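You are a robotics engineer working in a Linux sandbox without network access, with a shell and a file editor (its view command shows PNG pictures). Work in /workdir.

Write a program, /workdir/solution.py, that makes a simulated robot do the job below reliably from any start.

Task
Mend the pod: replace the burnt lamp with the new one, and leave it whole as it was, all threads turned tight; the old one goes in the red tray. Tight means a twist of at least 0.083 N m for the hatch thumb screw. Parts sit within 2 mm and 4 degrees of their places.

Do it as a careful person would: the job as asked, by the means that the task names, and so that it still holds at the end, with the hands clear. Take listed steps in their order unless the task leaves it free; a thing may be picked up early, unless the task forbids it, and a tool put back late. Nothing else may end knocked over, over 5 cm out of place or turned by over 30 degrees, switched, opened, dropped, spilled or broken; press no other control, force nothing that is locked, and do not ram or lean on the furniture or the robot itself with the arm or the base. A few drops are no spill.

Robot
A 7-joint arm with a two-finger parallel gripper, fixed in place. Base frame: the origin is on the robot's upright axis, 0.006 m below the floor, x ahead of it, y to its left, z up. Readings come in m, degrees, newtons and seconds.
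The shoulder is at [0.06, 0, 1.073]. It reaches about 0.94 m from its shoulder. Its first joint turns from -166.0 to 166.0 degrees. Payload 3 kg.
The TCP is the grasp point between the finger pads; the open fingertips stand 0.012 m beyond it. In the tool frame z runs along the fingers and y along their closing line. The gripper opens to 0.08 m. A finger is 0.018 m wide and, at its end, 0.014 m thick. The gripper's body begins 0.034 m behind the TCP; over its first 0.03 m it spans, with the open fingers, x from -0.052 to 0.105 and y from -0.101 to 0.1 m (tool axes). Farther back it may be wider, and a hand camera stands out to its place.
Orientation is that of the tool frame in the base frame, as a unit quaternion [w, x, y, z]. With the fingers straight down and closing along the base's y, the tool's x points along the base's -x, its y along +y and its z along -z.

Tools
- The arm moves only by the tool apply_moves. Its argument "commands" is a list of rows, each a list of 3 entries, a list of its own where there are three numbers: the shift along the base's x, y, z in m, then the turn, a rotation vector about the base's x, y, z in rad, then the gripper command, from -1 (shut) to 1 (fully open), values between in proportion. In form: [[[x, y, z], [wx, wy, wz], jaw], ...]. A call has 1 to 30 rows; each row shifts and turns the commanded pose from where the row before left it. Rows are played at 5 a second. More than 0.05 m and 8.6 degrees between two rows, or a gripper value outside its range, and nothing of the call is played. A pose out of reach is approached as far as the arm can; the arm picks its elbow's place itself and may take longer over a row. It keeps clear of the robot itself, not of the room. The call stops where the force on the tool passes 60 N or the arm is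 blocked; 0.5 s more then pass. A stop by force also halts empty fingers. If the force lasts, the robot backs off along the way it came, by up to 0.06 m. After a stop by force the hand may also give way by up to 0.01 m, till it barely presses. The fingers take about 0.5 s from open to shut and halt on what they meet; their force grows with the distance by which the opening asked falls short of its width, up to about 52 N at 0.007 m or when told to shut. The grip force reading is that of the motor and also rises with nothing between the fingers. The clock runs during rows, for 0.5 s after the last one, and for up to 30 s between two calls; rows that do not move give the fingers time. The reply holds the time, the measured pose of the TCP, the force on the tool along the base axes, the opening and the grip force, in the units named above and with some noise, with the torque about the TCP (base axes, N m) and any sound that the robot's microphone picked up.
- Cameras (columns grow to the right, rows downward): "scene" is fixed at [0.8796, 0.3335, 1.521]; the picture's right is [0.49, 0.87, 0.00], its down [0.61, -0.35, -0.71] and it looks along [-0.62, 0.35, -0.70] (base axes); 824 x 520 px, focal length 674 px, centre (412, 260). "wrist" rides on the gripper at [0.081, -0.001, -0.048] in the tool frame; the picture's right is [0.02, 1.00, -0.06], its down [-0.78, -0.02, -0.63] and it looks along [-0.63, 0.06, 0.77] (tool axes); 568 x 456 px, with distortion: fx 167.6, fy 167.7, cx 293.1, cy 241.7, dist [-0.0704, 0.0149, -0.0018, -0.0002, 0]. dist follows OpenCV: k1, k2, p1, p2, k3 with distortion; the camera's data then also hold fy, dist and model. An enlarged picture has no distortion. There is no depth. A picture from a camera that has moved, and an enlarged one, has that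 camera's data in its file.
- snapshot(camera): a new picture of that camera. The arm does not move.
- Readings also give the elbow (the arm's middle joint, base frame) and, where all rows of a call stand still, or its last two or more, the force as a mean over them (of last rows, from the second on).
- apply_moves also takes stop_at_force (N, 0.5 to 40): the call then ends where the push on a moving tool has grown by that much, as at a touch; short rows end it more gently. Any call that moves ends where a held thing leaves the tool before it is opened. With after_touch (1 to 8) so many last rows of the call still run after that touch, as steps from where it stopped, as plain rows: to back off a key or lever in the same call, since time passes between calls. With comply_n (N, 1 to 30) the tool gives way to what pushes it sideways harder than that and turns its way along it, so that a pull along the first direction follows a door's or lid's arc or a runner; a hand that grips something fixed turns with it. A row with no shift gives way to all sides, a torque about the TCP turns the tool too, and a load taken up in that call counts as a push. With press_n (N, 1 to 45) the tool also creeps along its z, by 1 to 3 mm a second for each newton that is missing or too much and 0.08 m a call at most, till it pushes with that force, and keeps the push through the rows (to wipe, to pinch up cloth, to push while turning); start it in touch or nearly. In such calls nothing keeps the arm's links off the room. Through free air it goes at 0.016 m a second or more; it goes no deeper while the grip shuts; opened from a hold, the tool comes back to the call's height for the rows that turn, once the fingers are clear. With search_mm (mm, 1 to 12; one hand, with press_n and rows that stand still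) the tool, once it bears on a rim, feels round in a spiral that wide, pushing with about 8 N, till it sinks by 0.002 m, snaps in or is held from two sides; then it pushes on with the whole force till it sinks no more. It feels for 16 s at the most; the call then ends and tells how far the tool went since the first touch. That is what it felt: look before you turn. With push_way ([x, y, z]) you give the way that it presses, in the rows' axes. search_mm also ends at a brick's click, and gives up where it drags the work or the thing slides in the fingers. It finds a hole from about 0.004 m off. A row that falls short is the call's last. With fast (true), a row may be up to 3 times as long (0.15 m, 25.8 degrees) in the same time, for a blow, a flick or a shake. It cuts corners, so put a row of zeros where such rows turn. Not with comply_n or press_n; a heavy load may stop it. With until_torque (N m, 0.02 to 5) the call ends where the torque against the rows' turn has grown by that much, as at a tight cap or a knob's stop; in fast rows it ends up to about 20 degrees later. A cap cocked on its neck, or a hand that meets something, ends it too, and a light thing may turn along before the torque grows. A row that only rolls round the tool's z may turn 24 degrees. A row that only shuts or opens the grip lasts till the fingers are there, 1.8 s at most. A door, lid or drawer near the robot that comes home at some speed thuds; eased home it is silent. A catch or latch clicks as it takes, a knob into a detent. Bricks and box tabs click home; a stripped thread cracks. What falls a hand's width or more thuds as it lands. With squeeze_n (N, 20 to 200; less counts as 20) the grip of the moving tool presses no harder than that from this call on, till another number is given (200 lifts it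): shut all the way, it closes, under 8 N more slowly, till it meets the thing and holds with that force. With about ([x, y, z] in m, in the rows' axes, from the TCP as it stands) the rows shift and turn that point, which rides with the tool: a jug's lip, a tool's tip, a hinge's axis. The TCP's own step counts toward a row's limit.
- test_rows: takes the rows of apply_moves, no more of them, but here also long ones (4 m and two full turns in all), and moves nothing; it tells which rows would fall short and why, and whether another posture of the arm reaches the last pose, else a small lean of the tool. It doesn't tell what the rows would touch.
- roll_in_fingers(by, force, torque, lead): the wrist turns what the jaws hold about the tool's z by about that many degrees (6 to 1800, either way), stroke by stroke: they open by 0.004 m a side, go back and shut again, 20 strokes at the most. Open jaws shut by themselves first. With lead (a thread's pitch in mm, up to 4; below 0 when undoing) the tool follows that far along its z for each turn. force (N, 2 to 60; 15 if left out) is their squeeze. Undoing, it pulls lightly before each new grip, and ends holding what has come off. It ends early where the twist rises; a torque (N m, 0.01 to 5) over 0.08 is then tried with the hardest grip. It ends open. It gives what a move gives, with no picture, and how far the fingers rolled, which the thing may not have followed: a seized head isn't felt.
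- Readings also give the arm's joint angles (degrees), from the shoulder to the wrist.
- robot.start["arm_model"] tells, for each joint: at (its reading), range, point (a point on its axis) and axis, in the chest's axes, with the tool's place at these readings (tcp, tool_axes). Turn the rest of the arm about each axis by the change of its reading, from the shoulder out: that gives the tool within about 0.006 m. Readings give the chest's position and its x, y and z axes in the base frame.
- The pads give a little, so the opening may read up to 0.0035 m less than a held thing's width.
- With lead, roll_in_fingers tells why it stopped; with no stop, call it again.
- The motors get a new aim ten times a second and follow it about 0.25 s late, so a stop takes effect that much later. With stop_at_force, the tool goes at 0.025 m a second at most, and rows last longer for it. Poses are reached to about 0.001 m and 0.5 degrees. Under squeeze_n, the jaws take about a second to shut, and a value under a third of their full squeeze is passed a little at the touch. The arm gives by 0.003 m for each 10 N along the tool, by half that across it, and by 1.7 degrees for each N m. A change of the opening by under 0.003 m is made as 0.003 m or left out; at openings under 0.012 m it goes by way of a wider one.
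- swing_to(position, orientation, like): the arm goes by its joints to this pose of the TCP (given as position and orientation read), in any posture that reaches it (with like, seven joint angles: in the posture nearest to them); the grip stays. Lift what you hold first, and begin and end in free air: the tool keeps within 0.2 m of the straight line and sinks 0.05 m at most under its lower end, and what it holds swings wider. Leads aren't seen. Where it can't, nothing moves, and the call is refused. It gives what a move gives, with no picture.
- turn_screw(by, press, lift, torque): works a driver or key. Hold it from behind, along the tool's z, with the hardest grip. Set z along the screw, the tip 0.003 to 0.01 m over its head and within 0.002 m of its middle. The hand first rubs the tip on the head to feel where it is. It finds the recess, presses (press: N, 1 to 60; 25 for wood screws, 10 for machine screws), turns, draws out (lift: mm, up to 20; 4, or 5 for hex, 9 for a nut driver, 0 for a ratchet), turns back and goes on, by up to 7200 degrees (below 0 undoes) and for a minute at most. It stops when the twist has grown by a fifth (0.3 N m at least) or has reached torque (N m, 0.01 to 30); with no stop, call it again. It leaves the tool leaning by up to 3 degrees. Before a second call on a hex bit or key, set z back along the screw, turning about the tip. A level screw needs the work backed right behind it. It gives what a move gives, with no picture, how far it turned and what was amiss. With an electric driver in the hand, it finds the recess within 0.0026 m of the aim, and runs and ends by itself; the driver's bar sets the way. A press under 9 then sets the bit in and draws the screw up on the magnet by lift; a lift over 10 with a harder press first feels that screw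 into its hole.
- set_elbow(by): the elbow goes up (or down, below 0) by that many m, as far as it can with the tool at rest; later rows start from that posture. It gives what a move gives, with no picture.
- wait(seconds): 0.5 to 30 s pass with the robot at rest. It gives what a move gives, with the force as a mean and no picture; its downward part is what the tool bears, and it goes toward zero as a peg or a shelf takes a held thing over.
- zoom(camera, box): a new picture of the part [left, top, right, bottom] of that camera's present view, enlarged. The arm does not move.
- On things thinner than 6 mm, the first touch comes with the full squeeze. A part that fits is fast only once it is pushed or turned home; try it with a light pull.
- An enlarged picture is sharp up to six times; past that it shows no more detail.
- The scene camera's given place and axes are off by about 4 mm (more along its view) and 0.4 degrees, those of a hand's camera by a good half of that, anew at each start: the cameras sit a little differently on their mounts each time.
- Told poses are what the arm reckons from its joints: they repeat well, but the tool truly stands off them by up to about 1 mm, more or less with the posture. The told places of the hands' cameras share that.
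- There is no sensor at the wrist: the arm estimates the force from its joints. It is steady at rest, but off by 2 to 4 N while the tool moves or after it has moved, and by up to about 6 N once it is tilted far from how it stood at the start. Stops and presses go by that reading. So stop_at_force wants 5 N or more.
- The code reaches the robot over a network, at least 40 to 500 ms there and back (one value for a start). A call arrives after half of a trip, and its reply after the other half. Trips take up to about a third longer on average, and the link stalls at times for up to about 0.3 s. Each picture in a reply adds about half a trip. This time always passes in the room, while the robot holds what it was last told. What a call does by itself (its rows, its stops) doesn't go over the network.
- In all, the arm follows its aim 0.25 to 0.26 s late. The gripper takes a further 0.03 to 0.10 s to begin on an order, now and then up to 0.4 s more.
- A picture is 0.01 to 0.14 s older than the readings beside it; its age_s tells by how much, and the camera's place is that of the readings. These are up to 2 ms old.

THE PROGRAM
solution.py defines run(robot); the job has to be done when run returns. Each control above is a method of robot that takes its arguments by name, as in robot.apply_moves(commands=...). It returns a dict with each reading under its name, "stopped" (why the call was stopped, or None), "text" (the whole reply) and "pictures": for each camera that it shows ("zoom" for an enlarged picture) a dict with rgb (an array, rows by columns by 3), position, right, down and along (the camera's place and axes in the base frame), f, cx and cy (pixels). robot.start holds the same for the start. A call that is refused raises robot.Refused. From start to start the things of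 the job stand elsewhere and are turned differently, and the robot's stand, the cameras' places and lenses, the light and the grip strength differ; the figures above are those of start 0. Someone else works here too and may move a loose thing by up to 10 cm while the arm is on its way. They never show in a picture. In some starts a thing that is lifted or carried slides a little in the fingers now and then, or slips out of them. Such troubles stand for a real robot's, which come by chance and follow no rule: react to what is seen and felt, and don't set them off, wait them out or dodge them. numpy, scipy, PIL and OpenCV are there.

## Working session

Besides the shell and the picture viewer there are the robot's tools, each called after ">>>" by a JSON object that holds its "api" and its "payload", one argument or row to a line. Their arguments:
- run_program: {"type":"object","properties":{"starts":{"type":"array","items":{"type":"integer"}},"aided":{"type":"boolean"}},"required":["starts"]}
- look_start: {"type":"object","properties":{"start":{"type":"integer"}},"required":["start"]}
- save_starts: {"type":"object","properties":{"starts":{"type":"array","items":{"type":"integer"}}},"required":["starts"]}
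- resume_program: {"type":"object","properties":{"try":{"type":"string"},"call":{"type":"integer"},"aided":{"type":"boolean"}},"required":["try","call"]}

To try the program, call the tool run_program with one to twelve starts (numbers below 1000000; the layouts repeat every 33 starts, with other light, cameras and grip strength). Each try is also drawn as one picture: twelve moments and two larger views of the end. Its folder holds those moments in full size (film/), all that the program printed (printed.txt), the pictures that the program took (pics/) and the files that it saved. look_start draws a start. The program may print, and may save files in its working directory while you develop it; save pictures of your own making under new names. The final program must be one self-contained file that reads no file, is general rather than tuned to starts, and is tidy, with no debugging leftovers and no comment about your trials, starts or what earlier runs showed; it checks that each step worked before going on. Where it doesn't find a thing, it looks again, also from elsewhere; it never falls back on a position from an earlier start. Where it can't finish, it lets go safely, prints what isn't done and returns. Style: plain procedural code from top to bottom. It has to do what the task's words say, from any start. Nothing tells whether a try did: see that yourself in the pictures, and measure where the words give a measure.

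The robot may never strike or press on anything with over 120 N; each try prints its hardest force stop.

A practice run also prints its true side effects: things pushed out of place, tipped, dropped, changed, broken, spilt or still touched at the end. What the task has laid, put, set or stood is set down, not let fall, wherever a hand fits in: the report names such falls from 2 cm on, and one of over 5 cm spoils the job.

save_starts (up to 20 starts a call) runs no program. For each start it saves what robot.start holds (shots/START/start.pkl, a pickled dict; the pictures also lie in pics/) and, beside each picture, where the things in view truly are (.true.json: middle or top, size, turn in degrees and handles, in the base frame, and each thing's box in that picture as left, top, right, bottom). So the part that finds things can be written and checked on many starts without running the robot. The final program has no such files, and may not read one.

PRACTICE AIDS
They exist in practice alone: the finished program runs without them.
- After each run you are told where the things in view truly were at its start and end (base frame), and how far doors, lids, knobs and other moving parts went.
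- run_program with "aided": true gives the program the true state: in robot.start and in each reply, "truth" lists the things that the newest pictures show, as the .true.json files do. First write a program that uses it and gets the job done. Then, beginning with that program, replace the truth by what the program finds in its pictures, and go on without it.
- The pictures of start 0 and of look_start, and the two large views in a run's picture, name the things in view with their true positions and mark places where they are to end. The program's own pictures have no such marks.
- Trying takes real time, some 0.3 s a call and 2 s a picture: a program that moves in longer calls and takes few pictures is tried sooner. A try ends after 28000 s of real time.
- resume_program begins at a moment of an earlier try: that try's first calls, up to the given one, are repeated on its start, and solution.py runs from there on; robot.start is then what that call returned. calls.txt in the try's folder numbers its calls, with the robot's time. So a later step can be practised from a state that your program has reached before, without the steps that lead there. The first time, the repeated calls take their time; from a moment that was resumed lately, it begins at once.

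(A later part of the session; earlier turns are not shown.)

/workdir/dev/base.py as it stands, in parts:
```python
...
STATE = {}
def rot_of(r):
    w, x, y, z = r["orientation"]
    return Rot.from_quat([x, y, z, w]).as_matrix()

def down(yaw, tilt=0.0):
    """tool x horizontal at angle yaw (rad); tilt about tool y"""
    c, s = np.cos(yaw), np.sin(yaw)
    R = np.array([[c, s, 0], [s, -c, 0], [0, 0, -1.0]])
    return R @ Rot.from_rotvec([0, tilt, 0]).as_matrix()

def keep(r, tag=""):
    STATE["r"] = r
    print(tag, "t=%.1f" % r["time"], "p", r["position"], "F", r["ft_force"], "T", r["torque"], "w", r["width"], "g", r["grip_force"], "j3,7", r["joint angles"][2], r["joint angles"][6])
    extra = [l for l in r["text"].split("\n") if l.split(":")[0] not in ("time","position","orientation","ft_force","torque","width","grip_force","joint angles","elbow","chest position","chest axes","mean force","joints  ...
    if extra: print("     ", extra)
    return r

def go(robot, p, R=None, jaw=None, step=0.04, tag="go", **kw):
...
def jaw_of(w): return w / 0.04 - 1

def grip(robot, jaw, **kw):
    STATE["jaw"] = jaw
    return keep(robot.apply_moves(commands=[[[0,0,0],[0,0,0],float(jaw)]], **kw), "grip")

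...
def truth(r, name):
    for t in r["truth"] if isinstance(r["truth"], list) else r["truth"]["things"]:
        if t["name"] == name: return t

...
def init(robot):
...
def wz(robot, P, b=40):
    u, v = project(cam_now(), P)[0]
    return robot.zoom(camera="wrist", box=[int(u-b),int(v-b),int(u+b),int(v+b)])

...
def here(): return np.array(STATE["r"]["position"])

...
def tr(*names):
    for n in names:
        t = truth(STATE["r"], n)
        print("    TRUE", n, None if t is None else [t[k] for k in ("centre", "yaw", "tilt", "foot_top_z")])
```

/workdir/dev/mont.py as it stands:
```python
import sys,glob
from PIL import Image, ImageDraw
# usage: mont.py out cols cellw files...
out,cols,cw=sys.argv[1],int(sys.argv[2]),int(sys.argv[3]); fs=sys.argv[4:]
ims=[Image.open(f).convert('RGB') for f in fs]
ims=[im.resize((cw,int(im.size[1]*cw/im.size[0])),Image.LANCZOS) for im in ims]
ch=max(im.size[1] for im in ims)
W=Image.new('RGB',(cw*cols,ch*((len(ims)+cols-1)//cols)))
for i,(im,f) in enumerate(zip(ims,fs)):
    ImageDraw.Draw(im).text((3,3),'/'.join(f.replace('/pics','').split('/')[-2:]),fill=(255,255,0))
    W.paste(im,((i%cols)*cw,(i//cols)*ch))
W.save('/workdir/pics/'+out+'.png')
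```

>>> {"api": "resume_program", "payload": {
  "try": "009_start0",
  "call": 59,
  "aided": true
}}

```text
start 0: the program ran to its end; ended at 276 s after 39 calls; force stops 1, the hardest at 72 N; side effects: ep pod was pushed out of place; ep lamp is still touched; picture: runs/010_start0/film.png
truly, at the start (base frame, m): pod hatch middle [0.322, 0.677, 0.82], turned -4.0 degrees; new lamp middle [0.517, 0.602, 0.76], turned 35.0 degrees; hatch thumb screw middle [0.359, 0.674, 0.827], turned 3.0 degrees; red tray top [0.088, 0.696, 0.758], turned -167.0 degrees
truly, at the end (base frame, m): pod hatch middle [0.315, 0.607, 0.773], turned -5.0 degrees; new lamp middle [0.308, 0.678, 0.821], turned -5.0 degrees; hatch thumb screw middle [0.352, 0.603, 0.779], turned 106.0 degrees; engine pod board middle [0.307, 0.672, 0.757], turned -4.0 degrees; engine pod middle [0.097, 0.706, 0.804], turned -6.0 degrees; red tray middle [0.087, 0.707, 0.762], turned -168.0 degrees; engine pod leaflet middle [0.415, 0.958, 0.878], turned 13.0 degrees
stops so far: 1, the hardest at 72 N', "stopped in row 4: the force on the tool changed by as much as was asked; the commanded pose now lies on the row's line, as far along as the tool got"]
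    TRUE burnt lamp [[0.087, 0.706, 0.824], -5.0, 1, [0.818, 0.83]]
grip t=255.5 p [0.0871, 0.7073, 0.8359] F [-0.1, -1.2, 1.5] T [0.01, 0.04, 0.0] w 0.0286 g 0.1 j3,7 5.7 96.2
      ['stops so far: 1, the hardest at 72 N']
    TRUE burnt lamp [[0.088, 0.707, 0.824], -5.0, 1, [0.817, 0.831]]
go t=256.4 p [0.0867, 0.6959, 0.8763] F [0.5, -1.0, 1.4] T [0.12, 0.01, -0.07] w 0.0286 g 0.1 j3,7 6.3 95.6
      ['stops so far: 1, the hardest at 72 N']
go t=258.2 p [0.3068, 0.6781, 0.8693] F [-1.3, -0.9, 0.5] T [0.15, -0.09, -0.02] w 0.0286 g 0.1 j3,7 4.0 76.6
      ['stops so far: 1, the hardest at 72 N']
go t=259.0 p [0.3074, 0.6777, 0.8405] F [0.3, -1.1, 0.7] T [0.19, 0.11, -0.17] w 0.0286 g 0.1 j3,7 3.8 76.8
      ['stops so far: 1, the hardest at 72 N']
go t=260.2 p [0.3565, 0.6774, 0.8493] F [-1.2, 0.5, -1.2] T [0.03, -0.02, -0.13] w 0.0286 g 0.0 j3,7 3.5 72.8
      ['stops so far: 1, the hardest at 72 N']
go t=263.5 p [0.3068, 0.678, 0.8493] F [-0.1, -0.2, -1.3] T [0.11, 0.15, -0.09] w 0.0286 g 0.0 j3,7 20.1 -5.6
      ['stops so far: 1, the hardest at 72 N']
go t=265.6 p [0.5166, 0.6054, 0.8591] F [-1.5, -2.0, -0.4] T [0.3, -0.05, 0.09] w 0.0286 g 0.0 j3,7 9.2 22.1
      ['stops so far: 1, the hardest at 72 N']
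go t=266.6 p [0.5174, 0.6054, 0.7901] F [-0.7, -0.3, 0.5] T [-0.04, -0.03, -0.04] w 0.0286 g 0.1 j3,7 8.5 22.2
      ['stops so far: 1, the hardest at 72 N']
go t=269.2 p [0.5173, 0.6047, 0.7722] F [-0.9, -0.8, -0.1] T [0.02, -0.05, 0.02] w 0.0286 g 0.0 j3,7 8.3 22.2
      ['stops so far: 1, the hardest at 72 N']
grip t=270.2 p [0.5173, 0.6047, 0.7723] F [-0.9, -0.7, 0.0] T [0.02, -0.04, 0.02] w 0.0145 g 52.6 j3,7 8.3 22.2
      ['stops so far: 1, the hardest at 72 N']
    TRUE new lamp [[0.518, 0.607, 0.76], 35.0, 0, [0.754, 0.767]]
go t=271.8 p [0.5165, 0.6042, 0.8586] F [0.6, -0.8, -1.6] T [0.04, 0.28, -0.08] w 0.0145 g 51.7 j3,7 9.1 22.1
      ['stops so far: 1, the hardest at 72 N']
go t=274.7 p [0.3071, 0.6778, 0.859] F [0.2, -2.9, -0.9] T [0.33, 0.12, -0.15] w 0.0145 g 52.0 j3,7 4.3 76.5
      ['stops so far: 1, the hardest at 72 N']
go t=275.9 p [0.3069, 0.6778, 0.8324] F [-0.6, -1.0, -2.5] T [-0.07, -0.05, 0.09] w 0.0145 g 52.0 j3,7 4.1 77.0
      ['stops so far: 1, the hardest at 72 N']
    TRUE new lamp [[0.308, 0.678, 0.821], -5.0, 0, [0.814, 0.827]]
```

```bash
cd /workdir; d=$(ls -d runs/* | tail -1); python3 dev/mont.py c 4 420 $d/pics/*zoom.png; cut -c1-130 $d/printed.txt | head -36
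```

```text
 t=227.8 p [0.2647, 0.677, 0.9603] F [0.6, -2.2, 0.3] T [0.17, 0.11, -0.07] w 0.0304 g 0.0 j3,7 20.5 -4.2
go t=231.1 p [0.308, 0.6794, 0.8604] F [-0.2, -0.6, -0.7] T [-0.08, -0.02, -0.18] w 0.0263 g 0.1 j3,7 3.4 76.1
go t=231.9 p [0.3082, 0.6792, 0.8303] F [-1.1, -0.9, -0.6] T [0.0, -0.12, -0.1] w 0.0263 g 0.0 j3,7 3.3 76.0
go t=235.0 p [0.3081, 0.6786, 0.8212] F [-0.7, -2.3, 1.1] T [0.18, -0.11, -0.1] w 0.0264 g 0.3 j3,7 3.3 76.0
      ["stopped in row 12: the force on the tool changed by as much as was asked; the commanded pose now lies on the row's line, a
go t=235.8 p [0.3075, 0.678, 0.8234] F [-0.8, -0.7, 0.5] T [0.03, 0.06, -0.04] w 0.0263 g 0.0 j3,7 3.2 76.5
grip t=236.8 p [0.3075, 0.678, 0.8233] F [-0.6, -0.7, 0.5] T [0.01, 0.07, -0.04] w 0.0145 g 52.1 j3,7 3.2 76.5
    TRUE burnt lamp [[0.308, 0.678, 0.81], -5.0, 0, [0.804, 0.816]]
    TRUE engine pod board [[0.308, 0.665, 0.757], -3.0, 0, [0.745, 0.768]]
go t=238.1 p [0.3074, 0.6778, 0.8233] F [-0.4, -0.4, -4.3] T [0.05, 0.1, -0.01] w 0.0145 g 52.0 j3,7 3.2 76.5
    TRUE burnt lamp [[0.308, 0.678, 0.81], -5.0, 0, [0.804, 0.816]]
    TRUE engine pod [[0.318, 0.677, 0.79], -5.0, 0, [0.754, 0.827]]
go t=239.3 p [0.3074, 0.6779, 0.825] F [-1.0, -0.8, -6.8] T [0.16, 0.14, -0.06] w 0.0145 g 51.9 j3,7 3.3 76.4
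    TRUE burnt lamp [[0.308, 0.678, 0.812], -5.0, 0, [0.806, 0.818]]
    TRUE engine pod [[0.318, 0.677, 0.792], -5.0, 0, [0.755, 0.829]]
go t=240.5 p [0.3076, 0.6782, 0.8273] F [-0.8, -1.6, -6.4] T [0.1, 0.16, 0.02] w 0.0145 g 51.9 j3,7 3.3 76.4
    TRUE burnt lamp [[0.308, 0.678, 0.814], -5.0, 0, [0.808, 0.82]]
    TRUE engine pod [[0.318, 0.677, 0.794], -5.0, 1, [0.757, 0.832]]
go t=241.7 p [0.3076, 0.6779, 0.8311] F [-0.3, -1.4, -5.4] T [-0.06, 0.13, -0.05] w 0.0145 g 52.0 j3,7 3.2 76.5
    TRUE burnt lamp [[0.308, 0.678, 0.818], -5.0, 0, [0.812, 0.824]]
    TRUE engine pod [[0.318, 0.677, 0.798], -5.0, 0, [0.761, 0.836]]
go t=242.9 p [0.3075, 0.6784, 0.8329] F [-0.8, -0.1, -4.9] T [0.05, 0.16, -0.1] w 0.0145 g 51.6 j3,7 3.1 76.6
    TRUE burnt lamp [[0.308, 0.678, 0.82], -5.0, 0, [0.814, 0.826]]
    TRUE engine pod [[0.318, 0.677, 0.8], -5.0, 0, [0.763, 0.837]]
go t=244.1 p [0.3072, 0.6783, 0.835] F [0.6, -0.2, -6.5] T [0.04, 0.2, -0.15] w 0.0145 g 52.0 j3,7 3.2 76.6
    TRUE burnt lamp [[0.308, 0.678, 0.822], -5.0, 0, [0.816, 0.828]]
    TRUE engine pod [[0.318, 0.677, 0.802], -5.0, 0, [0.765, 0.839]]
go t=245.3 p [0.3078, 0.6773, 0.8633] F [-0.1, -0.3, -6.3] T [-0.01, 0.21, -0.06] w 0.0145 g 52.2 j3,7 3.3 76.5
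go t=248.4 p [0.0872, 0.6958, 0.8724] F [-0.9, -1.5, -7.8] T [0.17, -0.02, 0.09] w 0.0145 g 51.6 j3,7 6.0 95.7
go t=250.2 p [0.0869, 0.7065, 0.8349] F [-1.9, -2.9, 0.6] T [-0.15, -0.01, 0.03] w 0.0145 g 52.6 j3,7 5.8 96.2
      ['stops so far: 1, the hardest at 72 N', 'stopped in row 5: the force on the tool passed its limit at 72 N (the readings are
go t=251.7 p [0.0868, 0.7063, 0.835] F [-1.6, -1.3, -3.3] T [0.01, -0.02, 0.07] w 0.0145 g 51.7 j3,7 5.8 96.2
      ['stops so far: 1, the hardest at 72 N', "stopped in row 5: the force on the tool changed by as much as was asked; the comma
go t=253.1 p [0.0869, 0.7063, 0.835] F [-1.3, -0.7, -4.3] T [-0.04, -0.1, 0.03] w 0.0145 g 52.5 j3,7 5.7 96.2
      ['stops so far: 1, the hardest at 72 N', "stopped in row 4: the force on the tool changed by as much as was asked; the comma
go t=254.5 p [0.0868, 0.7064, 0.835] F [-0.9, -0.5, -4.2] T [-0.04, -0.06, 0.01] w 0.0145 g 51.3 j3,7 5.7 96.2
```

View /workdir/pics/c.png

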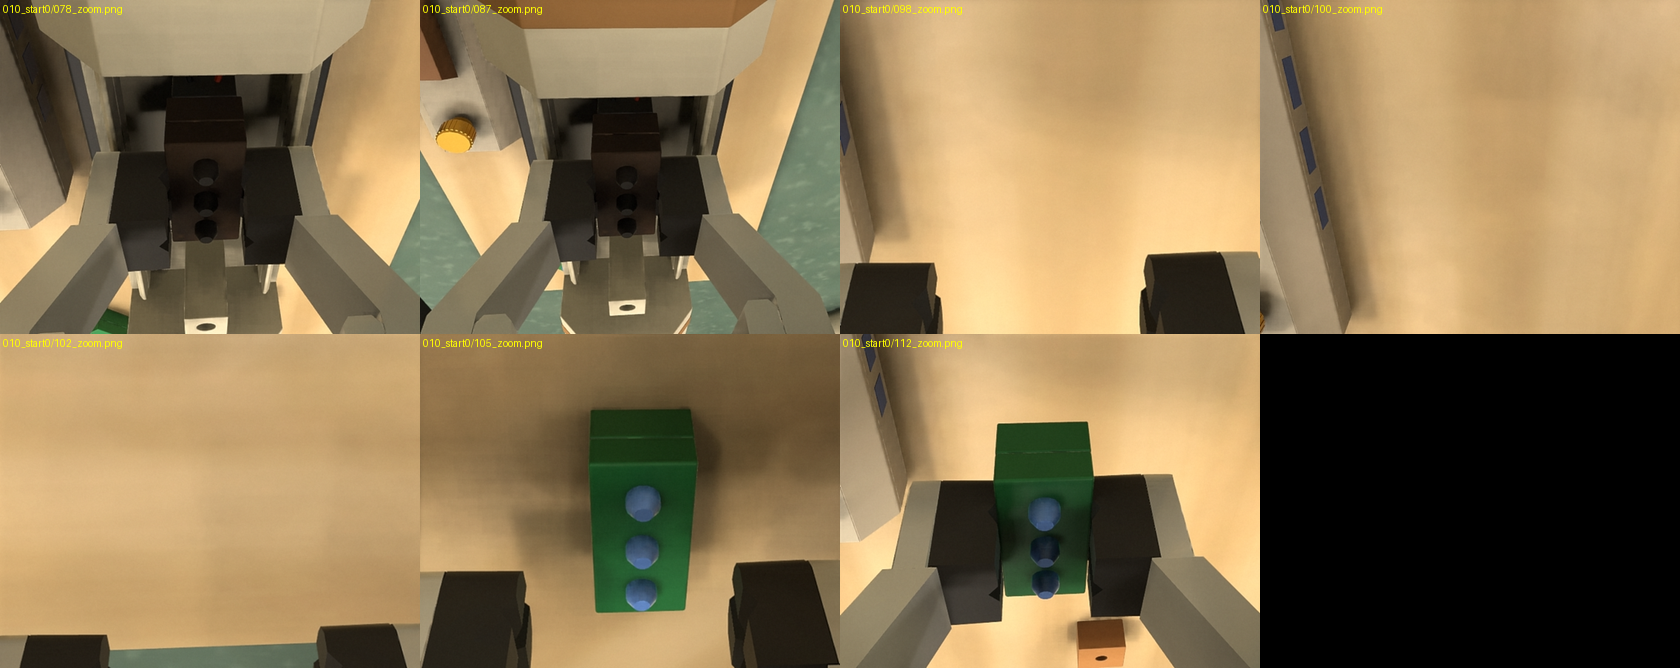

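```bash
cd /workdir; sed -n 59,70p runs/010_start0/calls.txt | tr '\n' ';'; sed -i 's/"chest axes","mean force",/"chest axes","mean force","stops so far",/; s/if extra: print("     ", extra)/if extra: print("     ", [e[:150] for e in extra])/' dev/base.py
cat > dev/e7.py <<'EOF'

def run(robot):
    r = init(robot)
    G = here(); R = rot_of(r)
    piv = G - [0,0,0.018]
    for ax, name in ((R[:,0], "roll"), (R[:,1], "pitch")):
        for deg in (2, 4, 6, 9, 0):
            Q = Rot.from_rotvec(ax * np.radians(deg)).as_matrix()
            print(name, deg)
            go(robot, piv + Q @ (G - piv) + [0,0,0.001], Q @ R); tr("burnt lamp", "engine pod")
    go(robot, G + [0,0,0.006], R, step=0.002); tr("burnt lamp", "engine pod")
EOF
cat dev/base.py dev/e7.py > solution.py
```

```text
59 227.8 s apply_moves;60 227.9 s snapshot;61 228.1 s snapshot;62 231.1 s apply_moves;63 231.9 s apply_moves;64 235.0 s apply_moves;65 235.8 s apply_moves;66 236.8 s apply_moves;67 236.9 s zoom;68 238.1 s apply_moves;69 239.3 s apply_moves;70 240.5 s apply_moves;
```

>>> {"api": "resume_program", "payload": {
  "try": "010_start0",
  "call": 66,
  "aided": true
}}

```text
start 0: the program ran to its end; ended at 247 s after 13 calls; force stops 0; side effects: ep burnt is still touched; picture: runs/011_start0/film.png
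truly, at the start (base frame, m): pod hatch middle [0.322, 0.677, 0.82], turned -4.0 degrees; new lamp middle [0.517, 0.602, 0.76], turned 35.0 degrees; hatch thumb screw middle [0.359, 0.674, 0.827], turned 3.0 degrees; red tray top [0.088, 0.696, 0.758], turned -167.0 degrees
truly, at the end (base frame, m): pod hatch middle [0.316, 0.601, 0.773], turned -5.0 degrees; new lamp middle [0.518, 0.606, 0.76], turned 35.0 degrees; hatch thumb screw middle [0.353, 0.598, 0.779], turned 107.0 degrees; burnt lamp middle [0.308, 0.678, 0.813], turned -5.0 degrees; engine pod middle [0.318, 0.677, 0.792], turned -5.0 degrees; engine pod board middle [0.308, 0.665, 0.757], turned -3.0 degrees; red tray middle [0.088, 0.697, 0.762], turned -167.0 degrees; engine pod leaflet middle [0.415, 0.958, 0.878], turned 13.0 degrees
3, 0.8235] F [-0.3, -2.6, -1.1] T [0.26, 0.32, -0.09] w 0.0145 g 52.0 j3,7 2.6 77.1
    TRUE burnt lamp [[0.308, 0.678, 0.81], -5.0, 4, [0.804, 0.817]]
    TRUE engine pod [[0.318, 0.677, 0.791], -5.0, 0, [0.754, 0.827]]
roll 6
go t=239.6 p [0.3079, 0.6796, 0.8236] F [-0.6, -2.7, 0.0] T [0.22, 0.24, -0.07] w 0.0145 g 51.5 j3,7 2.4 77.3
    TRUE burnt lamp [[0.308, 0.678, 0.811], -5.0, 6, [0.804, 0.818]]
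    TRUE engine pod [[0.318, 0.677, 0.79], -5.0, 0, [0.754, 0.827]]
roll 9
go t=240.4 p [0.308, 0.6806, 0.8241] F [0.2, -3.8, 1.0] T [0.32, 0.25, 0.02] w 0.0145 g 52.1 j3,7 2.1 77.4
    TRUE burnt lamp [[0.308, 0.679, 0.811], -5.0, 9, [0.804, 0.818]]
    TRUE engine pod [[0.318, 0.677, 0.79], -5.0, 0, [0.754, 0.827]]
roll 0
go t=241.4 p [0.3079, 0.6786, 0.8238] F [0.6, 1.2, 2.6] T [0.08, 0.09, -0.11] w 0.0145 g 51.2 j3,7 3.0 76.7
    TRUE burnt lamp [[0.308, 0.678, 0.811], -5.0, 0, [0.805, 0.817]]
    TRUE engine pod [[0.318, 0.678, 0.79], -5.0, 0, [0.754, 0.827]]
pitch 2
go t=242.2 p [0.3083, 0.6781, 0.8239] F [-0.4, 1.2, 1.7] T [0.0, 0.1, -0.07] w 0.0145 g 52.4 j3,7 4.2 75.1
    TRUE burnt lamp [[0.308, 0.678, 0.811], -5.0, 2, [0.804, 0.818]]
    TRUE engine pod [[0.318, 0.677, 0.79], -5.0, 0, [0.754, 0.827]]
pitch 4
go t=243.0 p [0.3084, 0.6778, 0.824] F [-0.1, -0.8, 0.4] T [0.15, -0.06, -0.14] w 0.0145 g 52.2 j3,7 5.2 73.9
    TRUE burnt lamp [[0.308, 0.678, 0.811], -5.0, 4, [0.804, 0.818]]
    TRUE engine pod [[0.318, 0.677, 0.79], -5.0, 0, [0.754, 0.827]]
pitch 6
go t=243.9 p [0.3098, 0.6777, 0.8245] F [-1.5, 0.4, 0.6] T [0.07, -0.1, -0.1] w 0.0145 g 51.8 j3,7 6.3 72.5
    TRUE burnt lamp [[0.309, 0.678, 0.811], -5.0, 5, [0.804, 0.819]]
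    TRUE engine pod [[0.319, 0.677, 0.79], -5.0, 0, [0.754, 0.827]]
pitch 9
go t=244.7 p [0.3109, 0.6774, 0.8253] F [-1.6, -1.2, 1.6] T [-0.05, -0.13, -0.18] w 0.0145 g 51.9 j3,7 7.8 70.6
    TRUE burnt lamp [[0.309, 0.678, 0.812], -5.0, 8, [0.804, 0.821]]
    TRUE engine pod [[0.319, 0.677, 0.79], -5.0, 0, [0.754, 0.827]]
pitch 0
go t=245.7 p [0.3073, 0.6779, 0.8252] F [-2.2, -2.6, 2.3] T [-0.05, -0.02, -0.06] w 0.0145 g 52.6 j3,7 3.1 76.7
    TRUE burnt lamp [[0.308, 0.678, 0.812], -5.0, 1, [0.806, 0.819]]
    TRUE engine pod [[0.318, 0.677, 0.79], -5.0, 0, [0.754, 0.827]]
go t=246.8 p [0.3074, 0.6779, 0.8263] F [-1.0, -1.7, -5.7] T [0.26, -0.03, 0.02] w 0.0145 g 52.2 j3,7 3.1 76.7
    TRUE burnt lamp [[0.308, 0.678, 0.813], -5.0, 1, [0.807, 0.82]]
    TRUE engine pod [[0.318, 0.677, 0.792], -5.0, 0, [0.755, 0.828]]
```

```bash
cd /workdir; head -9 runs/011_start0/printed.txt
cat > dev/e7.py <<'EOF'

def st(tag):
    r = STATE["r"]; b = truth(r, "burnt lamp"); p = truth(r, "engine pod")
    print("##", tag, "z", r["position"][2], "F", r["ft_force"], "T", r["torque"], "lamp", b["foot_top_z"], b["tilt"], "pod", p["foot_top_z"], p["tilt"])

def run(robot):
    r = init(robot)
    G = here(); R = rot_of(r)
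    piv = G - [0,0,0.018]
    ax = R[:,0]
    for deg, dz in ((6, 1), (10, 2), (10, 4), (10, 6), (10, 8), (10,10), (10, 13), (0, 16)):
        Q = Rot.from_rotvec(ax * np.radians(deg)).as_matrix()
        go(robot, piv + Q @ (G - piv) + [0,0,0.001*dz], Q @ R); st((deg, dz))
        if dz in (2, 6, 16): wz(robot, G - [0.01,0,0.02], 45)
EOF
sed -i 's/^    print(tag, "t=/    if not STATE.get("quiet"): print(tag, "t=/' dev/base.py; sed -i 's/^    r = init(robot)/    r = init(robot); STATE["quiet"]=1/' dev/e7.py
cat dev/base.py dev/e7.py > solution.py
```

```text
 t=236.8 p [0.3075, 0.678, 0.8229] F [-0.6, -0.7, 0.5] T [0.01, 0.07, -0.04] w 0.0145 g 52.1 j3,7 3.2 76.5
roll 2
go t=238.0 p [0.3075, 0.6782, 0.8231] F [-0.2, -0.6, -0.6] T [0.02, 0.17, -0.12] w 0.0145 g 52.5 j3,7 2.9 76.8
    TRUE burnt lamp [[0.308, 0.678, 0.81], -5.0, 2, [0.804, 0.817]]
    TRUE engine pod [[0.318, 0.677, 0.79], -5.0, 0, [0.754, 0.827]]
roll 4
go t=238.8 p [0.3079, 0.6793, 0.8235] F [-0.3, -2.6, -1.1] T [0.26, 0.32, -0.09] w 0.0145 g 52.0 j3,7 2.6 77.1
    TRUE burnt lamp [[0.308, 0.678, 0.81], -5.0, 4, [0.804, 0.817]]
    TRUE engine pod [[0.318, 0.677, 0.791], -5.0, 0, [0.754, 0.827]]
```

>>> {"api": "resume_program", "payload": {
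  "try": "010_start0",
  "call": 66,
  "aided": true
}}

```text
start 0: the program ran to its end; ended at 244 s after 13 calls; force stops 0; side effects: ep burnt is still touched; picture: runs/012_start0/film.png
truly, at the start (base frame, m): pod hatch middle [0.322, 0.677, 0.82], turned -4.0 degrees; new lamp middle [0.517, 0.602, 0.76], turned 35.0 degrees; hatch thumb screw middle [0.359, 0.674, 0.827], turned 3.0 degrees; red tray top [0.088, 0.696, 0.758], turned -167.0 degrees
truly, at the end (base frame, m): pod hatch middle [0.317, 0.601, 0.773], turned -5.0 degrees; new lamp middle [0.518, 0.606, 0.76], turned 35.0 degrees; hatch thumb screw middle [0.353, 0.598, 0.779], turned 107.0 degrees; burnt lamp middle [0.308, 0.678, 0.825], turned -5.0 degrees; engine pod middle [0.317, 0.678, 0.804], turned -5.0 degrees; engine pod board middle [0.308, 0.665, 0.757], turned -3.0 degrees; red tray middle [0.088, 0.697, 0.762], turned -167.0 degrees; engine pod leaflet middle [0.415, 0.958, 0.878], turned 13.0 degrees
 t=236.8 p [0.3075, 0.678, 0.8229] F [-0.6, -0.7, 0.5] T [0.01, 0.07, -0.04] w 0.0145 g 52.1 j3,7 3.2 76.5
## (6, 1) z 0.8235 F [0.1, -1.8, 1.1] T [0.1, 0.22, -0.02] lamp [0.804, 0.818] 6 pod [0.754, 0.827] 0
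## (10, 2) z 0.8246 F [1.1, -2.8, -0.9] T [0.25, 0.3, -0.06] lamp [0.804, 0.819] 10 pod [0.754, 0.828] 1
## (10, 4) z 0.8246 F [1.1, -0.8, -5.1] T [0.23, 0.25, -0.08] lamp [0.804, 0.819] 10 pod [0.754, 0.828] 1
## (10, 6) z 0.8268 F [0.0, -1.8, -5.2] T [0.15, 0.2, 0.05] lamp [0.806, 0.821] 10 pod [0.753, 0.833] 4
## (10, 8) z 0.8285 F [-0.4, -1.1, -5.4] T [0.09, 0.11, 0.02] lamp [0.808, 0.823] 10 pod [0.754, 0.835] 4
## (10, 10) z 0.833 F [-0.6, -0.1, -6.6] T [0.01, 0.13, 0.12] lamp [0.813, 0.828] 10 pod [0.758, 0.841] 4
## (10, 13) z 0.8348 F [-0.9, -1.7, -6.0] T [0.18, 0.12, -0.02] lamp [0.814, 0.829] 10 pod [0.76, 0.842] 4
## (0, 16) z 0.8379 F [-0.3, -0.8, -7.2] T [0.06, 0.15, -0.14] lamp [0.819, 0.831] 0 pod [0.759, 0.848] 4
```

```bash
cd /workdir; python3 dev/mont.py c 3 540 runs/012_start0/pics/*zoom.png; python3 -c "
exec(open('dev/base.py').read())
import json
def C(f): return {k:np.array(v) for k,v in json.load(open(f)).items()}
a=C('runs/009_start0/pics/065_zoom.json'); b=C('runs/009_start0/pics/067_zoom.json')
print(a,b)
"; python3 dev/mont.py d 2 852 runs/009_start0/pics/06[57]_zoom.png
```

```text
{'position': array([0.2333, 0.6833, 0.9086]), 'right': array([0.062 , 0.9961, 0.0619]), 'down': array([ 0.7741, -0.0873,  0.6271]), 'along': array([ 0.6301,  0.0091, -0.7765]), 'f': array(361.), 'cx': array(305.2), 'cy': array(222.2), 'age_s': array(0.102)} {'position': array([0.3082, 0.5969, 0.91  ]), 'right': array([-0.9957,  0.0656,  0.0645]), 'down': array([0.0917, 0.7739, 0.6267]), 'along': array([-0.0088,  0.63  , -0.7766]), 'f': array(458.9), 'cx': array(310.3), 'cy': array(224.6), 'age_s': array(0.102)}
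```

View /workdir/pics/c.png

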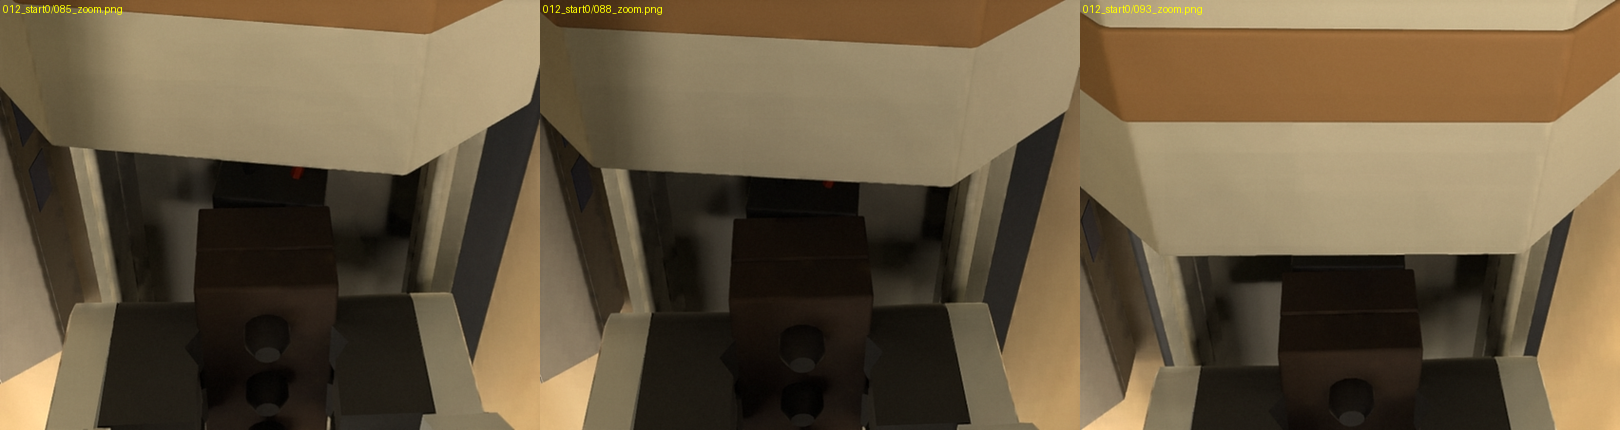

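View /workdir/pics/d.png

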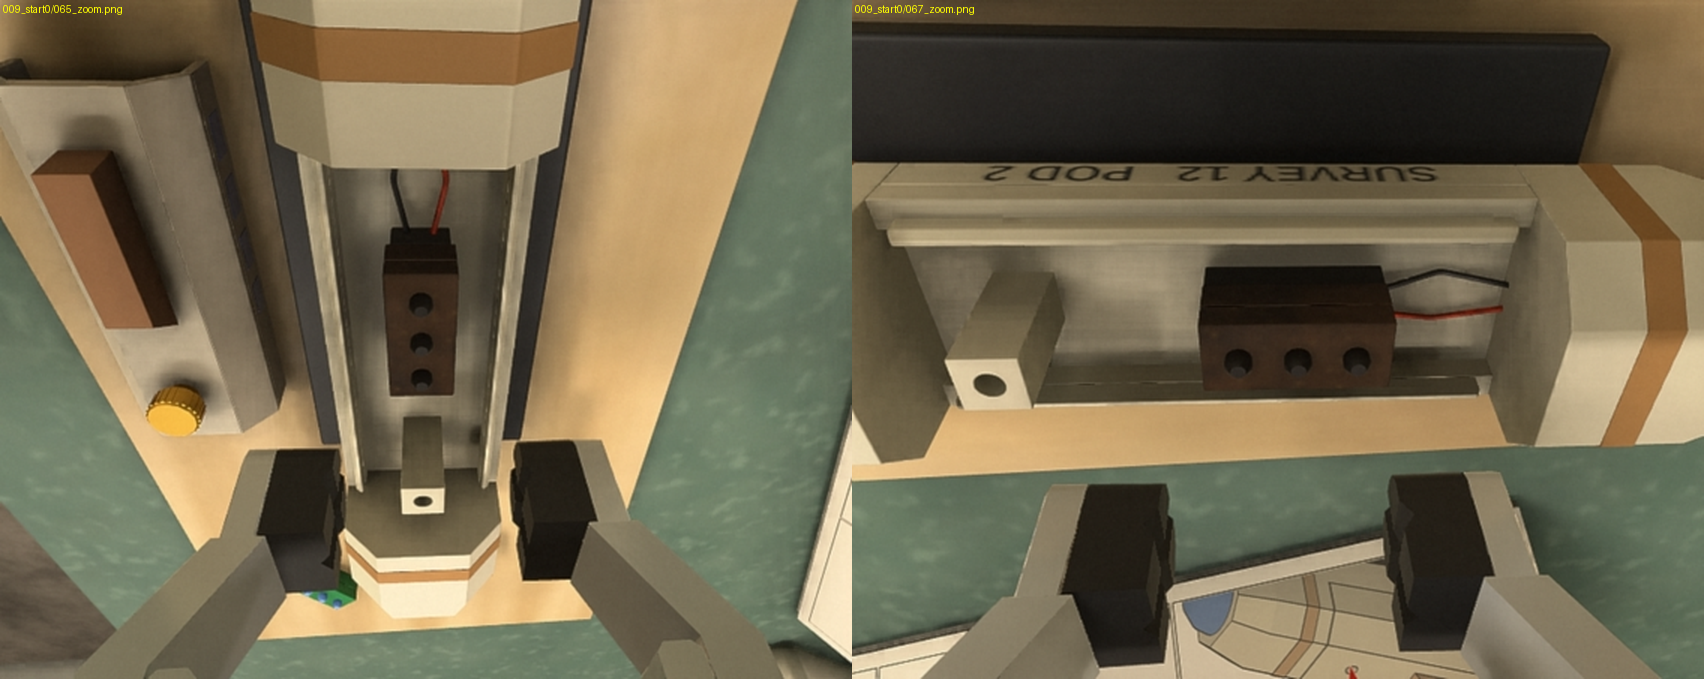

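```bash
cd /workdir; python3 - <<'EOF'
s=open('dev/e7.py').read()
s=s[:s.index("    piv =")]+'''    piv = G - [0,0,0.019] - 0.016 * R[:,0]
    ax = R[:,1]
    for deg, dz in ((5, 0), (9, 0), (12, 0), (14, 0.5), (16, 1), (16, 3), (16, 5), (8, 12), (0, 25)):
        Q = Rot.from_rotvec(ax * np.radians(deg)).as_matrix()
        r = go(robot, piv + Q @ (G - piv) + [0,0,0.001*dz], Q @ R); st((deg, dz))
        if dz in (1, 25): wz(robot, G - [0.01,0,0.02], 55)
'''
open('dev/e7.py','w').write(s)
EOF
cat dev/base.py dev/e7.py > solution.py
```

```text
(no output)
```

>>> {"api": "resume_program", "payload": {
  "try": "010_start0",
  "call": 66,
  "aided": true
}}

```text
start 0: the program ran to its end; ended at 245 s after 13 calls; force stops 0; side effects: ep burnt is still touched; picture: runs/013_start0/film.png
truly, at the start (base frame, m): pod hatch middle [0.322, 0.677, 0.82], turned -4.0 degrees; new lamp middle [0.517, 0.602, 0.76], turned 35.0 degrees; hatch thumb screw middle [0.359, 0.674, 0.827], turned 3.0 degrees; red tray top [0.088, 0.696, 0.758], turned -167.0 degrees
truly, at the end (base frame, m): pod hatch middle [0.317, 0.601, 0.773], turned -5.0 degrees; new lamp middle [0.518, 0.605, 0.76], turned 35.0 degrees; hatch thumb screw middle [0.353, 0.597, 0.779], turned 107.0 degrees; burnt lamp middle [0.308, 0.678, 0.835], turned -5.0 degrees; engine pod middle [0.318, 0.677, 0.79], turned -5.0 degrees; engine pod board middle [0.308, 0.665, 0.757], turned -3.0 degrees; red tray middle [0.088, 0.697, 0.762], turned -167.0 degrees; engine pod leaflet middle [0.415, 0.958, 0.878], turned 13.0 degrees
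 t=236.8 p [0.3075, 0.678, 0.8229] F [-0.6, -0.7, 0.5] T [0.01, 0.07, -0.04] w 0.0145 g 52.1 j3,7 3.2 76.5
## (5, 0) z 0.8241 F [-1.6, 0.0, 1.0] T [-0.07, -0.24, 0.02] lamp [0.804, 0.819] 4 pod [0.754, 0.827] 0
## (9, 0) z 0.8266 F [-0.8, -2.5, 1.2] T [0.13, 0.11, -0.11] lamp [0.805, 0.822] 9 pod [0.754, 0.827] 0
## (12, 0) z 0.8269 F [-0.9, -1.2, 2.2] T [0.09, 0.05, -0.08] lamp [0.804, 0.823] 12 pod [0.754, 0.827] 0
      ['heard: pop']
## (14, 0.5) z 0.8288 F [-2.9, -2.3, 1.9] T [-0.1, 0.11, -0.07] lamp [0.805, 0.826] 14 pod [0.754, 0.827] 0
## (16, 1) z 0.8287 F [-1.6, -1.2, 2.6] T [0.04, 0.27, -0.1] lamp [0.805, 0.826] 16 pod [0.754, 0.827] 0
## (16, 3) z 0.8288 F [-0.6, -0.7, 0.1] T [0.04, 0.24, -0.12] lamp [0.805, 0.827] 16 pod [0.754, 0.827] 0
## (16, 5) z 0.8315 F [-0.7, -0.4, 0.1] T [-0.04, 0.01, -0.12] lamp [0.808, 0.829] 16 pod [0.754, 0.827] 0
## (8, 12) z 0.8365 F [0.0, -1.1, -1.4] T [0.02, 0.0, -0.06] lamp [0.815, 0.832] 8 pod [0.754, 0.827] 0
## (0, 25) z 0.8477 F [-0.7, -0.9, -1.2] T [0.0, 0.07, -0.15] lamp [0.828, 0.841] 1 pod [0.754, 0.827] 0
```

```bash
cd /workdir; cat > dev/e8.py <<'EOF'

def st(tag, *names):
    r = STATE["r"]
    print("##", tag, "p", r["position"], "F", r["ft_force"], "w", r["width"]); tr(*names)

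def run(robot):
    r = init(robot); STATE["quiet"] = 1
    L = np.array([0.308, 0.678, 0.81]); a = np.radians(-4.7); u = np.array([np.cos(a), np.sin(a), 0]); v = np.array([-u[1], u[0], 0])
    R = down(a + np.pi)
    T = np.array([0.087, 0.696, 0.758])
    go(robot, L + [0,0,0.06], R)
    go(robot, np.r_[T[:2], 0.87], R, step=0.02)
    go(robot, T + [0,0,0.03], R, step=0.02)
    go(robot, T + [0,0,0.008], R, step=0.001, stop_at_force=5); st("tray", "burnt lamp")
    grip(robot, jaw_of(0.028)); tr("burnt lamp")
    go(robot, T + [0,0,0.12], R)
    go(robot, L + [0,0,0.06], down(a-1.57))
    go(robot, L + [0,0,0.04], down(a-1.57))
    wz(robot, L-[0,0,0.006], 40)
    R = down(a)
    go(robot, L + [-0.04,0,0.04], R)
    wz(robot, L-[0,0,0.006], 50)
    go(robot, L + [0.0,0,0.03], R)
    wz(robot, L-[0,0,0.006], 60)
    go(robot, L + [0.0,0,0.06], R)
    N = np.array([0.518, 0.605, 0.76]); RN = down(np.radians(35))
    go(robot, N + [0,0,0.11], RN)
    go(robot, N + [0,0,0.03], RN)
    go(robot, N + [0,0,0.0], RN, step=0.002, stop_at_force=5); st("floor")
    go(robot, N + [0,0,0.011], RN, step=0.002); st("at lamp")
    grip(robot, -1); tr("new lamp")
    go(robot, N + [0,0,0.1], RN, step=0.02)
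    go(robot, L + [0,0,0.05], R, step=0.02)
    go(robot, L + [0,0,0.022], R, step=0.01); st("over", "new lamp")
    wz(robot, here()-[0,0,0.012], 60)
    go(robot, L + [0,0,0.006], R, step=0.001, stop_at_force=5); st("touch", "new lamp")
    for f in (8, 15, 25, 40):
        keep(robot.apply_moves(commands=[[[0,0,0],[0,0,0],-1]] * 6, press_n=f)); st(f, "new lamp")
    STATE["cmd"] = None
    wz(robot, here()-[0,0,0.012], 60)
EOF
cat dev/base.py dev/e8.py > solution.py; tail -1 runs/013_start0/calls.txt
```

```text
79 244.6 s zoom
```

>>> {"api": "resume_program", "payload": {
  "try": "013_start0",
  "call": 78,
  "aided": true
}}

```text
start 0: the program ran to its end; ended at 290 s after 31 calls; force stops 0; side effects: ep pod is still touched; ep lamp is still touched; picture: runs/014_start0/film.png
truly, at the start (base frame, m): pod hatch middle [0.322, 0.677, 0.82], turned -4.0 degrees; new lamp middle [0.517, 0.602, 0.76], turned 35.0 degrees; hatch thumb screw middle [0.359, 0.674, 0.827], turned 3.0 degrees; red tray top [0.088, 0.696, 0.758], turned -167.0 degrees
truly, at the end (base frame, m): pod hatch middle [0.317, 0.605, 0.773], turned -5.0 degrees; new lamp middle [0.309, 0.682, 0.81], turned -5.0 degrees; hatch thumb screw middle [0.354, 0.601, 0.779], turned 107.0 degrees; engine pod middle [0.319, 0.681, 0.79], turned -5.0 degrees; engine pod board middle [0.309, 0.669, 0.757], turned -3.0 degrees; red tray middle [0.088, 0.701, 0.762], turned -167.0 degrees; engine pod leaflet middle [0.415, 0.958, 0.878], turned 13.0 degrees
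 t=244.5 p [0.3082, 0.6781, 0.8475] F [-0.7, -0.9, -1.2] T [0.0, 0.07, -0.15] w 0.0145 g 52.1 j3,7 3.4 76.6
      ["stopped in row 17: the force on the tool changed by as much as was asked; the commanded pose now lies on the row's line, as far along as the tool got"]
## tray p [0.0867, 0.6965, 0.7772] F [0.1, -0.6, -0.5] w 0.0145
    TRUE burnt lamp [[0.087, 0.696, 0.764], -5.0, 0, [0.758, 0.77]]
    TRUE burnt lamp [[0.087, 0.696, 0.764], -5.0, 0, [0.758, 0.77]]
      ["stopped in row 15: the force on the tool changed by as much as was asked; the commanded pose now lies on the row's line, as far along as the tool got"]
## floor p [0.5181, 0.6043, 0.7672] F [0.7, -1.9, -0.2] w 0.0286
## at lamp p [0.5187, 0.6049, 0.7708] F [1.2, -0.6, -0.4] w 0.0286
    TRUE new lamp [[0.518, 0.606, 0.76], 35.0, 0, [0.754, 0.767]]
## over p [0.308, 0.6785, 0.832] F [-0.5, -0.1, -0.2] w 0.0143
    TRUE new lamp [[0.307, 0.679, 0.822], -5.0, 0, [0.816, 0.828]]
      ["stopped in row 9: the force on the tool changed by as much as was asked; the commanded pose now lies on the row's line, as far along as the tool got"]
## touch p [0.3088, 0.6783, 0.827] F [-1.2, -1.6, 0.7] w 0.0143
    TRUE new lamp [[0.308, 0.679, 0.817], -5.0, 0, [0.81, 0.823]]
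## 8 p [0.3089, 0.6784, 0.8255] F [0.6, -3.5, 8.1] w 0.0143
    TRUE new lamp [[0.308, 0.679, 0.815], -5.0, 0, [0.809, 0.821]]
## 15 p [0.3089, 0.679, 0.8248] F [-0.9, -5.4, 14.9] w 0.0143
    TRUE new lamp [[0.308, 0.679, 0.815], -5.0, 0, [0.808, 0.821]]
## 25 p [0.3091, 0.6805, 0.8227] F [-1.3, -6.0, 25.5] w 0.0143
    TRUE new lamp [[0.309, 0.681, 0.812], -5.0, 0, [0.806, 0.819]]
      ['heard: snap']
## 40 p [0.3095, 0.6818, 0.8201] F [-1.1, -6.7, 39.5] w 0.0144
    TRUE new lamp [[0.309, 0.682, 0.81], -5.0, 0, [0.804, 0.816]]
```

```bash
cd /workdir; d=$(ls -d runs/* | tail -1); python3 dev/mont.py c 3 540 $d/pics/*zoom.png; cut -c1-130 $d/printed.txt | head -8
```

```text
 t=244.5 p [0.3082, 0.6781, 0.8475] F [-0.7, -0.9, -1.2] T [0.0, 0.07, -0.15] w 0.0145 g 52.1 j3,7 3.4 76.6
      ["stopped in row 17: the force on the tool changed by as much as was asked; the commanded pose now lies on the row's line, a
## tray p [0.0867, 0.6965, 0.7772] F [0.1, -0.6, -0.5] w 0.0145
    TRUE burnt lamp [[0.087, 0.696, 0.764], -5.0, 0, [0.758, 0.77]]
    TRUE burnt lamp [[0.087, 0.696, 0.764], -5.0, 0, [0.758, 0.77]]
      ["stopped in row 15: the force on the tool changed by as much as was asked; the commanded pose now lies on the row's line, a
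## floor p [0.5181, 0.6043, 0.7672] F [0.7, -1.9, -0.2] w 0.0286
## at lamp p [0.5187, 0.6049, 0.7708] F [1.2, -0.6, -0.4] w 0.0286
```

View /workdir/pics/c.png

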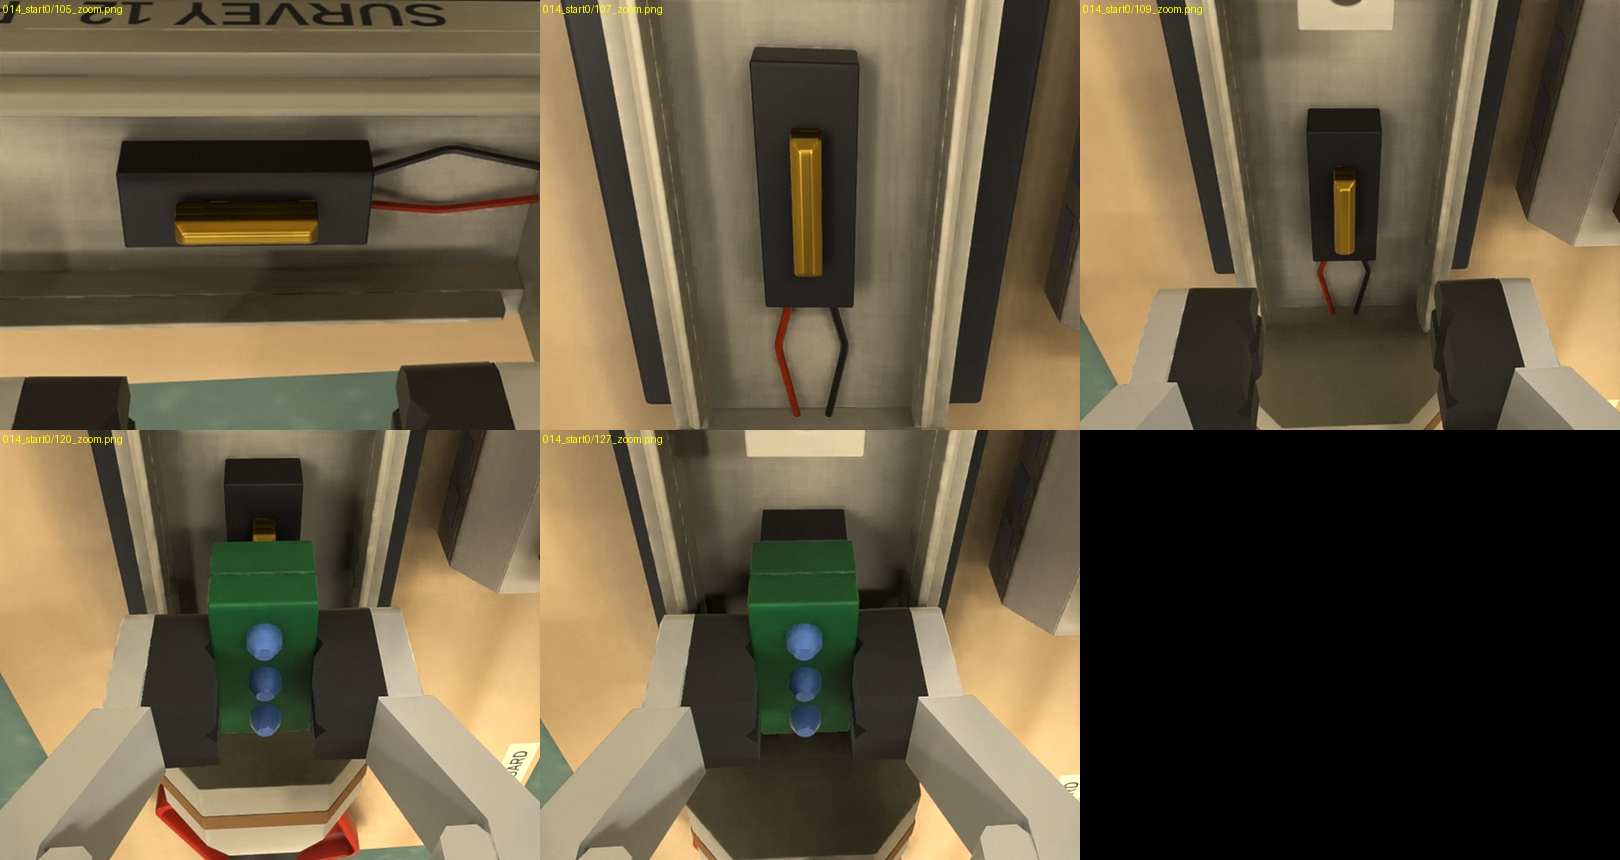

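```bash
cd /workdir; python3 - <<'EOF'
s=open('dev/e8.py').read()
s=s[:s.index("    R = down(a + np.pi)")]+'''    R = down(a)
    p = here()
    keep(robot.apply_moves(commands=[[[0,0,0.002],[0,0,0],-1]] * 1)); st("up2")
    keep(robot.apply_moves(commands=[[[0,0,0.0],[0,0,0],-1]] * 5, press_n=1)); st("press1")
    grip(robot, jaw_of(0.028)); st("open", "new lamp")
    go(robot, p + [0,0,0.06], R)
    h = truth(STATE["r"], "pod hatch")
    H = np.array(h["centre"]) - 0.004 * u; H[2] = h["foot_top_z"][1] + 0.002
    go(robot, H + [0,0,0.08], R)
    go(robot, H + [0,0,0.01], R, step=0.02)
    go(robot, H, R, step=0.002); st("at")
    grip(robot, -1); tr("pod hatch", "engine pod")
    go(robot, H + [0,0,0.08], R, step=0.01)
    P = np.array(truth(STATE["r"], "engine pod")["centre"]); P[2] = 0.841
    go(robot, P + [0,0,0.032], R, step=0.01)
    wz(robot, P + 0.02 * u, 110)
    for dz in (0.024, 0.016, 0.012, 0.008, 0.004, -0.003):
        go(robot, P + [0,0,dz], R, step=0.001, stop_at_force=5); st(dz, "pod hatch", "hatch thumb screw")
        if dz in (0.016, -0.003): wz(robot, P + 0.02 * u, 110)
    grip(robot, jaw_of(0.028)); st("open", "pod hatch", "hatch thumb screw", "engine pod")
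    go(robot, P + [0,0,0.04], R)
    s = truth(STATE["r"], "hatch thumb screw")
    top = np.array(s["centre"]); top[2] = s["foot_top_z"][1]
    go(robot, top + [0,0,0.03], R); wz(robot, top, 50)
    go(robot, top + [0,0,0.003], R, step=0.005); st("at screw")
    for i in range(4):
        r = keep(robot.roll_in_fingers(by=1800, force=20, lead=0.8, torque=0.12), "roll"); st("roll", "hatch thumb screw", "pod hatch", "engine pod"); print(r["time"])
        if r["stopped"]: break
    wz(robot, top, 50)
    STATE["cmd"] = None
    go(robot, here() + [0,0,0.1])
'''
open('dev/e9.py','w').write(s)
EOF
cat dev/base.py dev/e9.py > solution.py; tail -1 runs/014_start0/calls.txt
```

```text
109 289.7 s zoom
```

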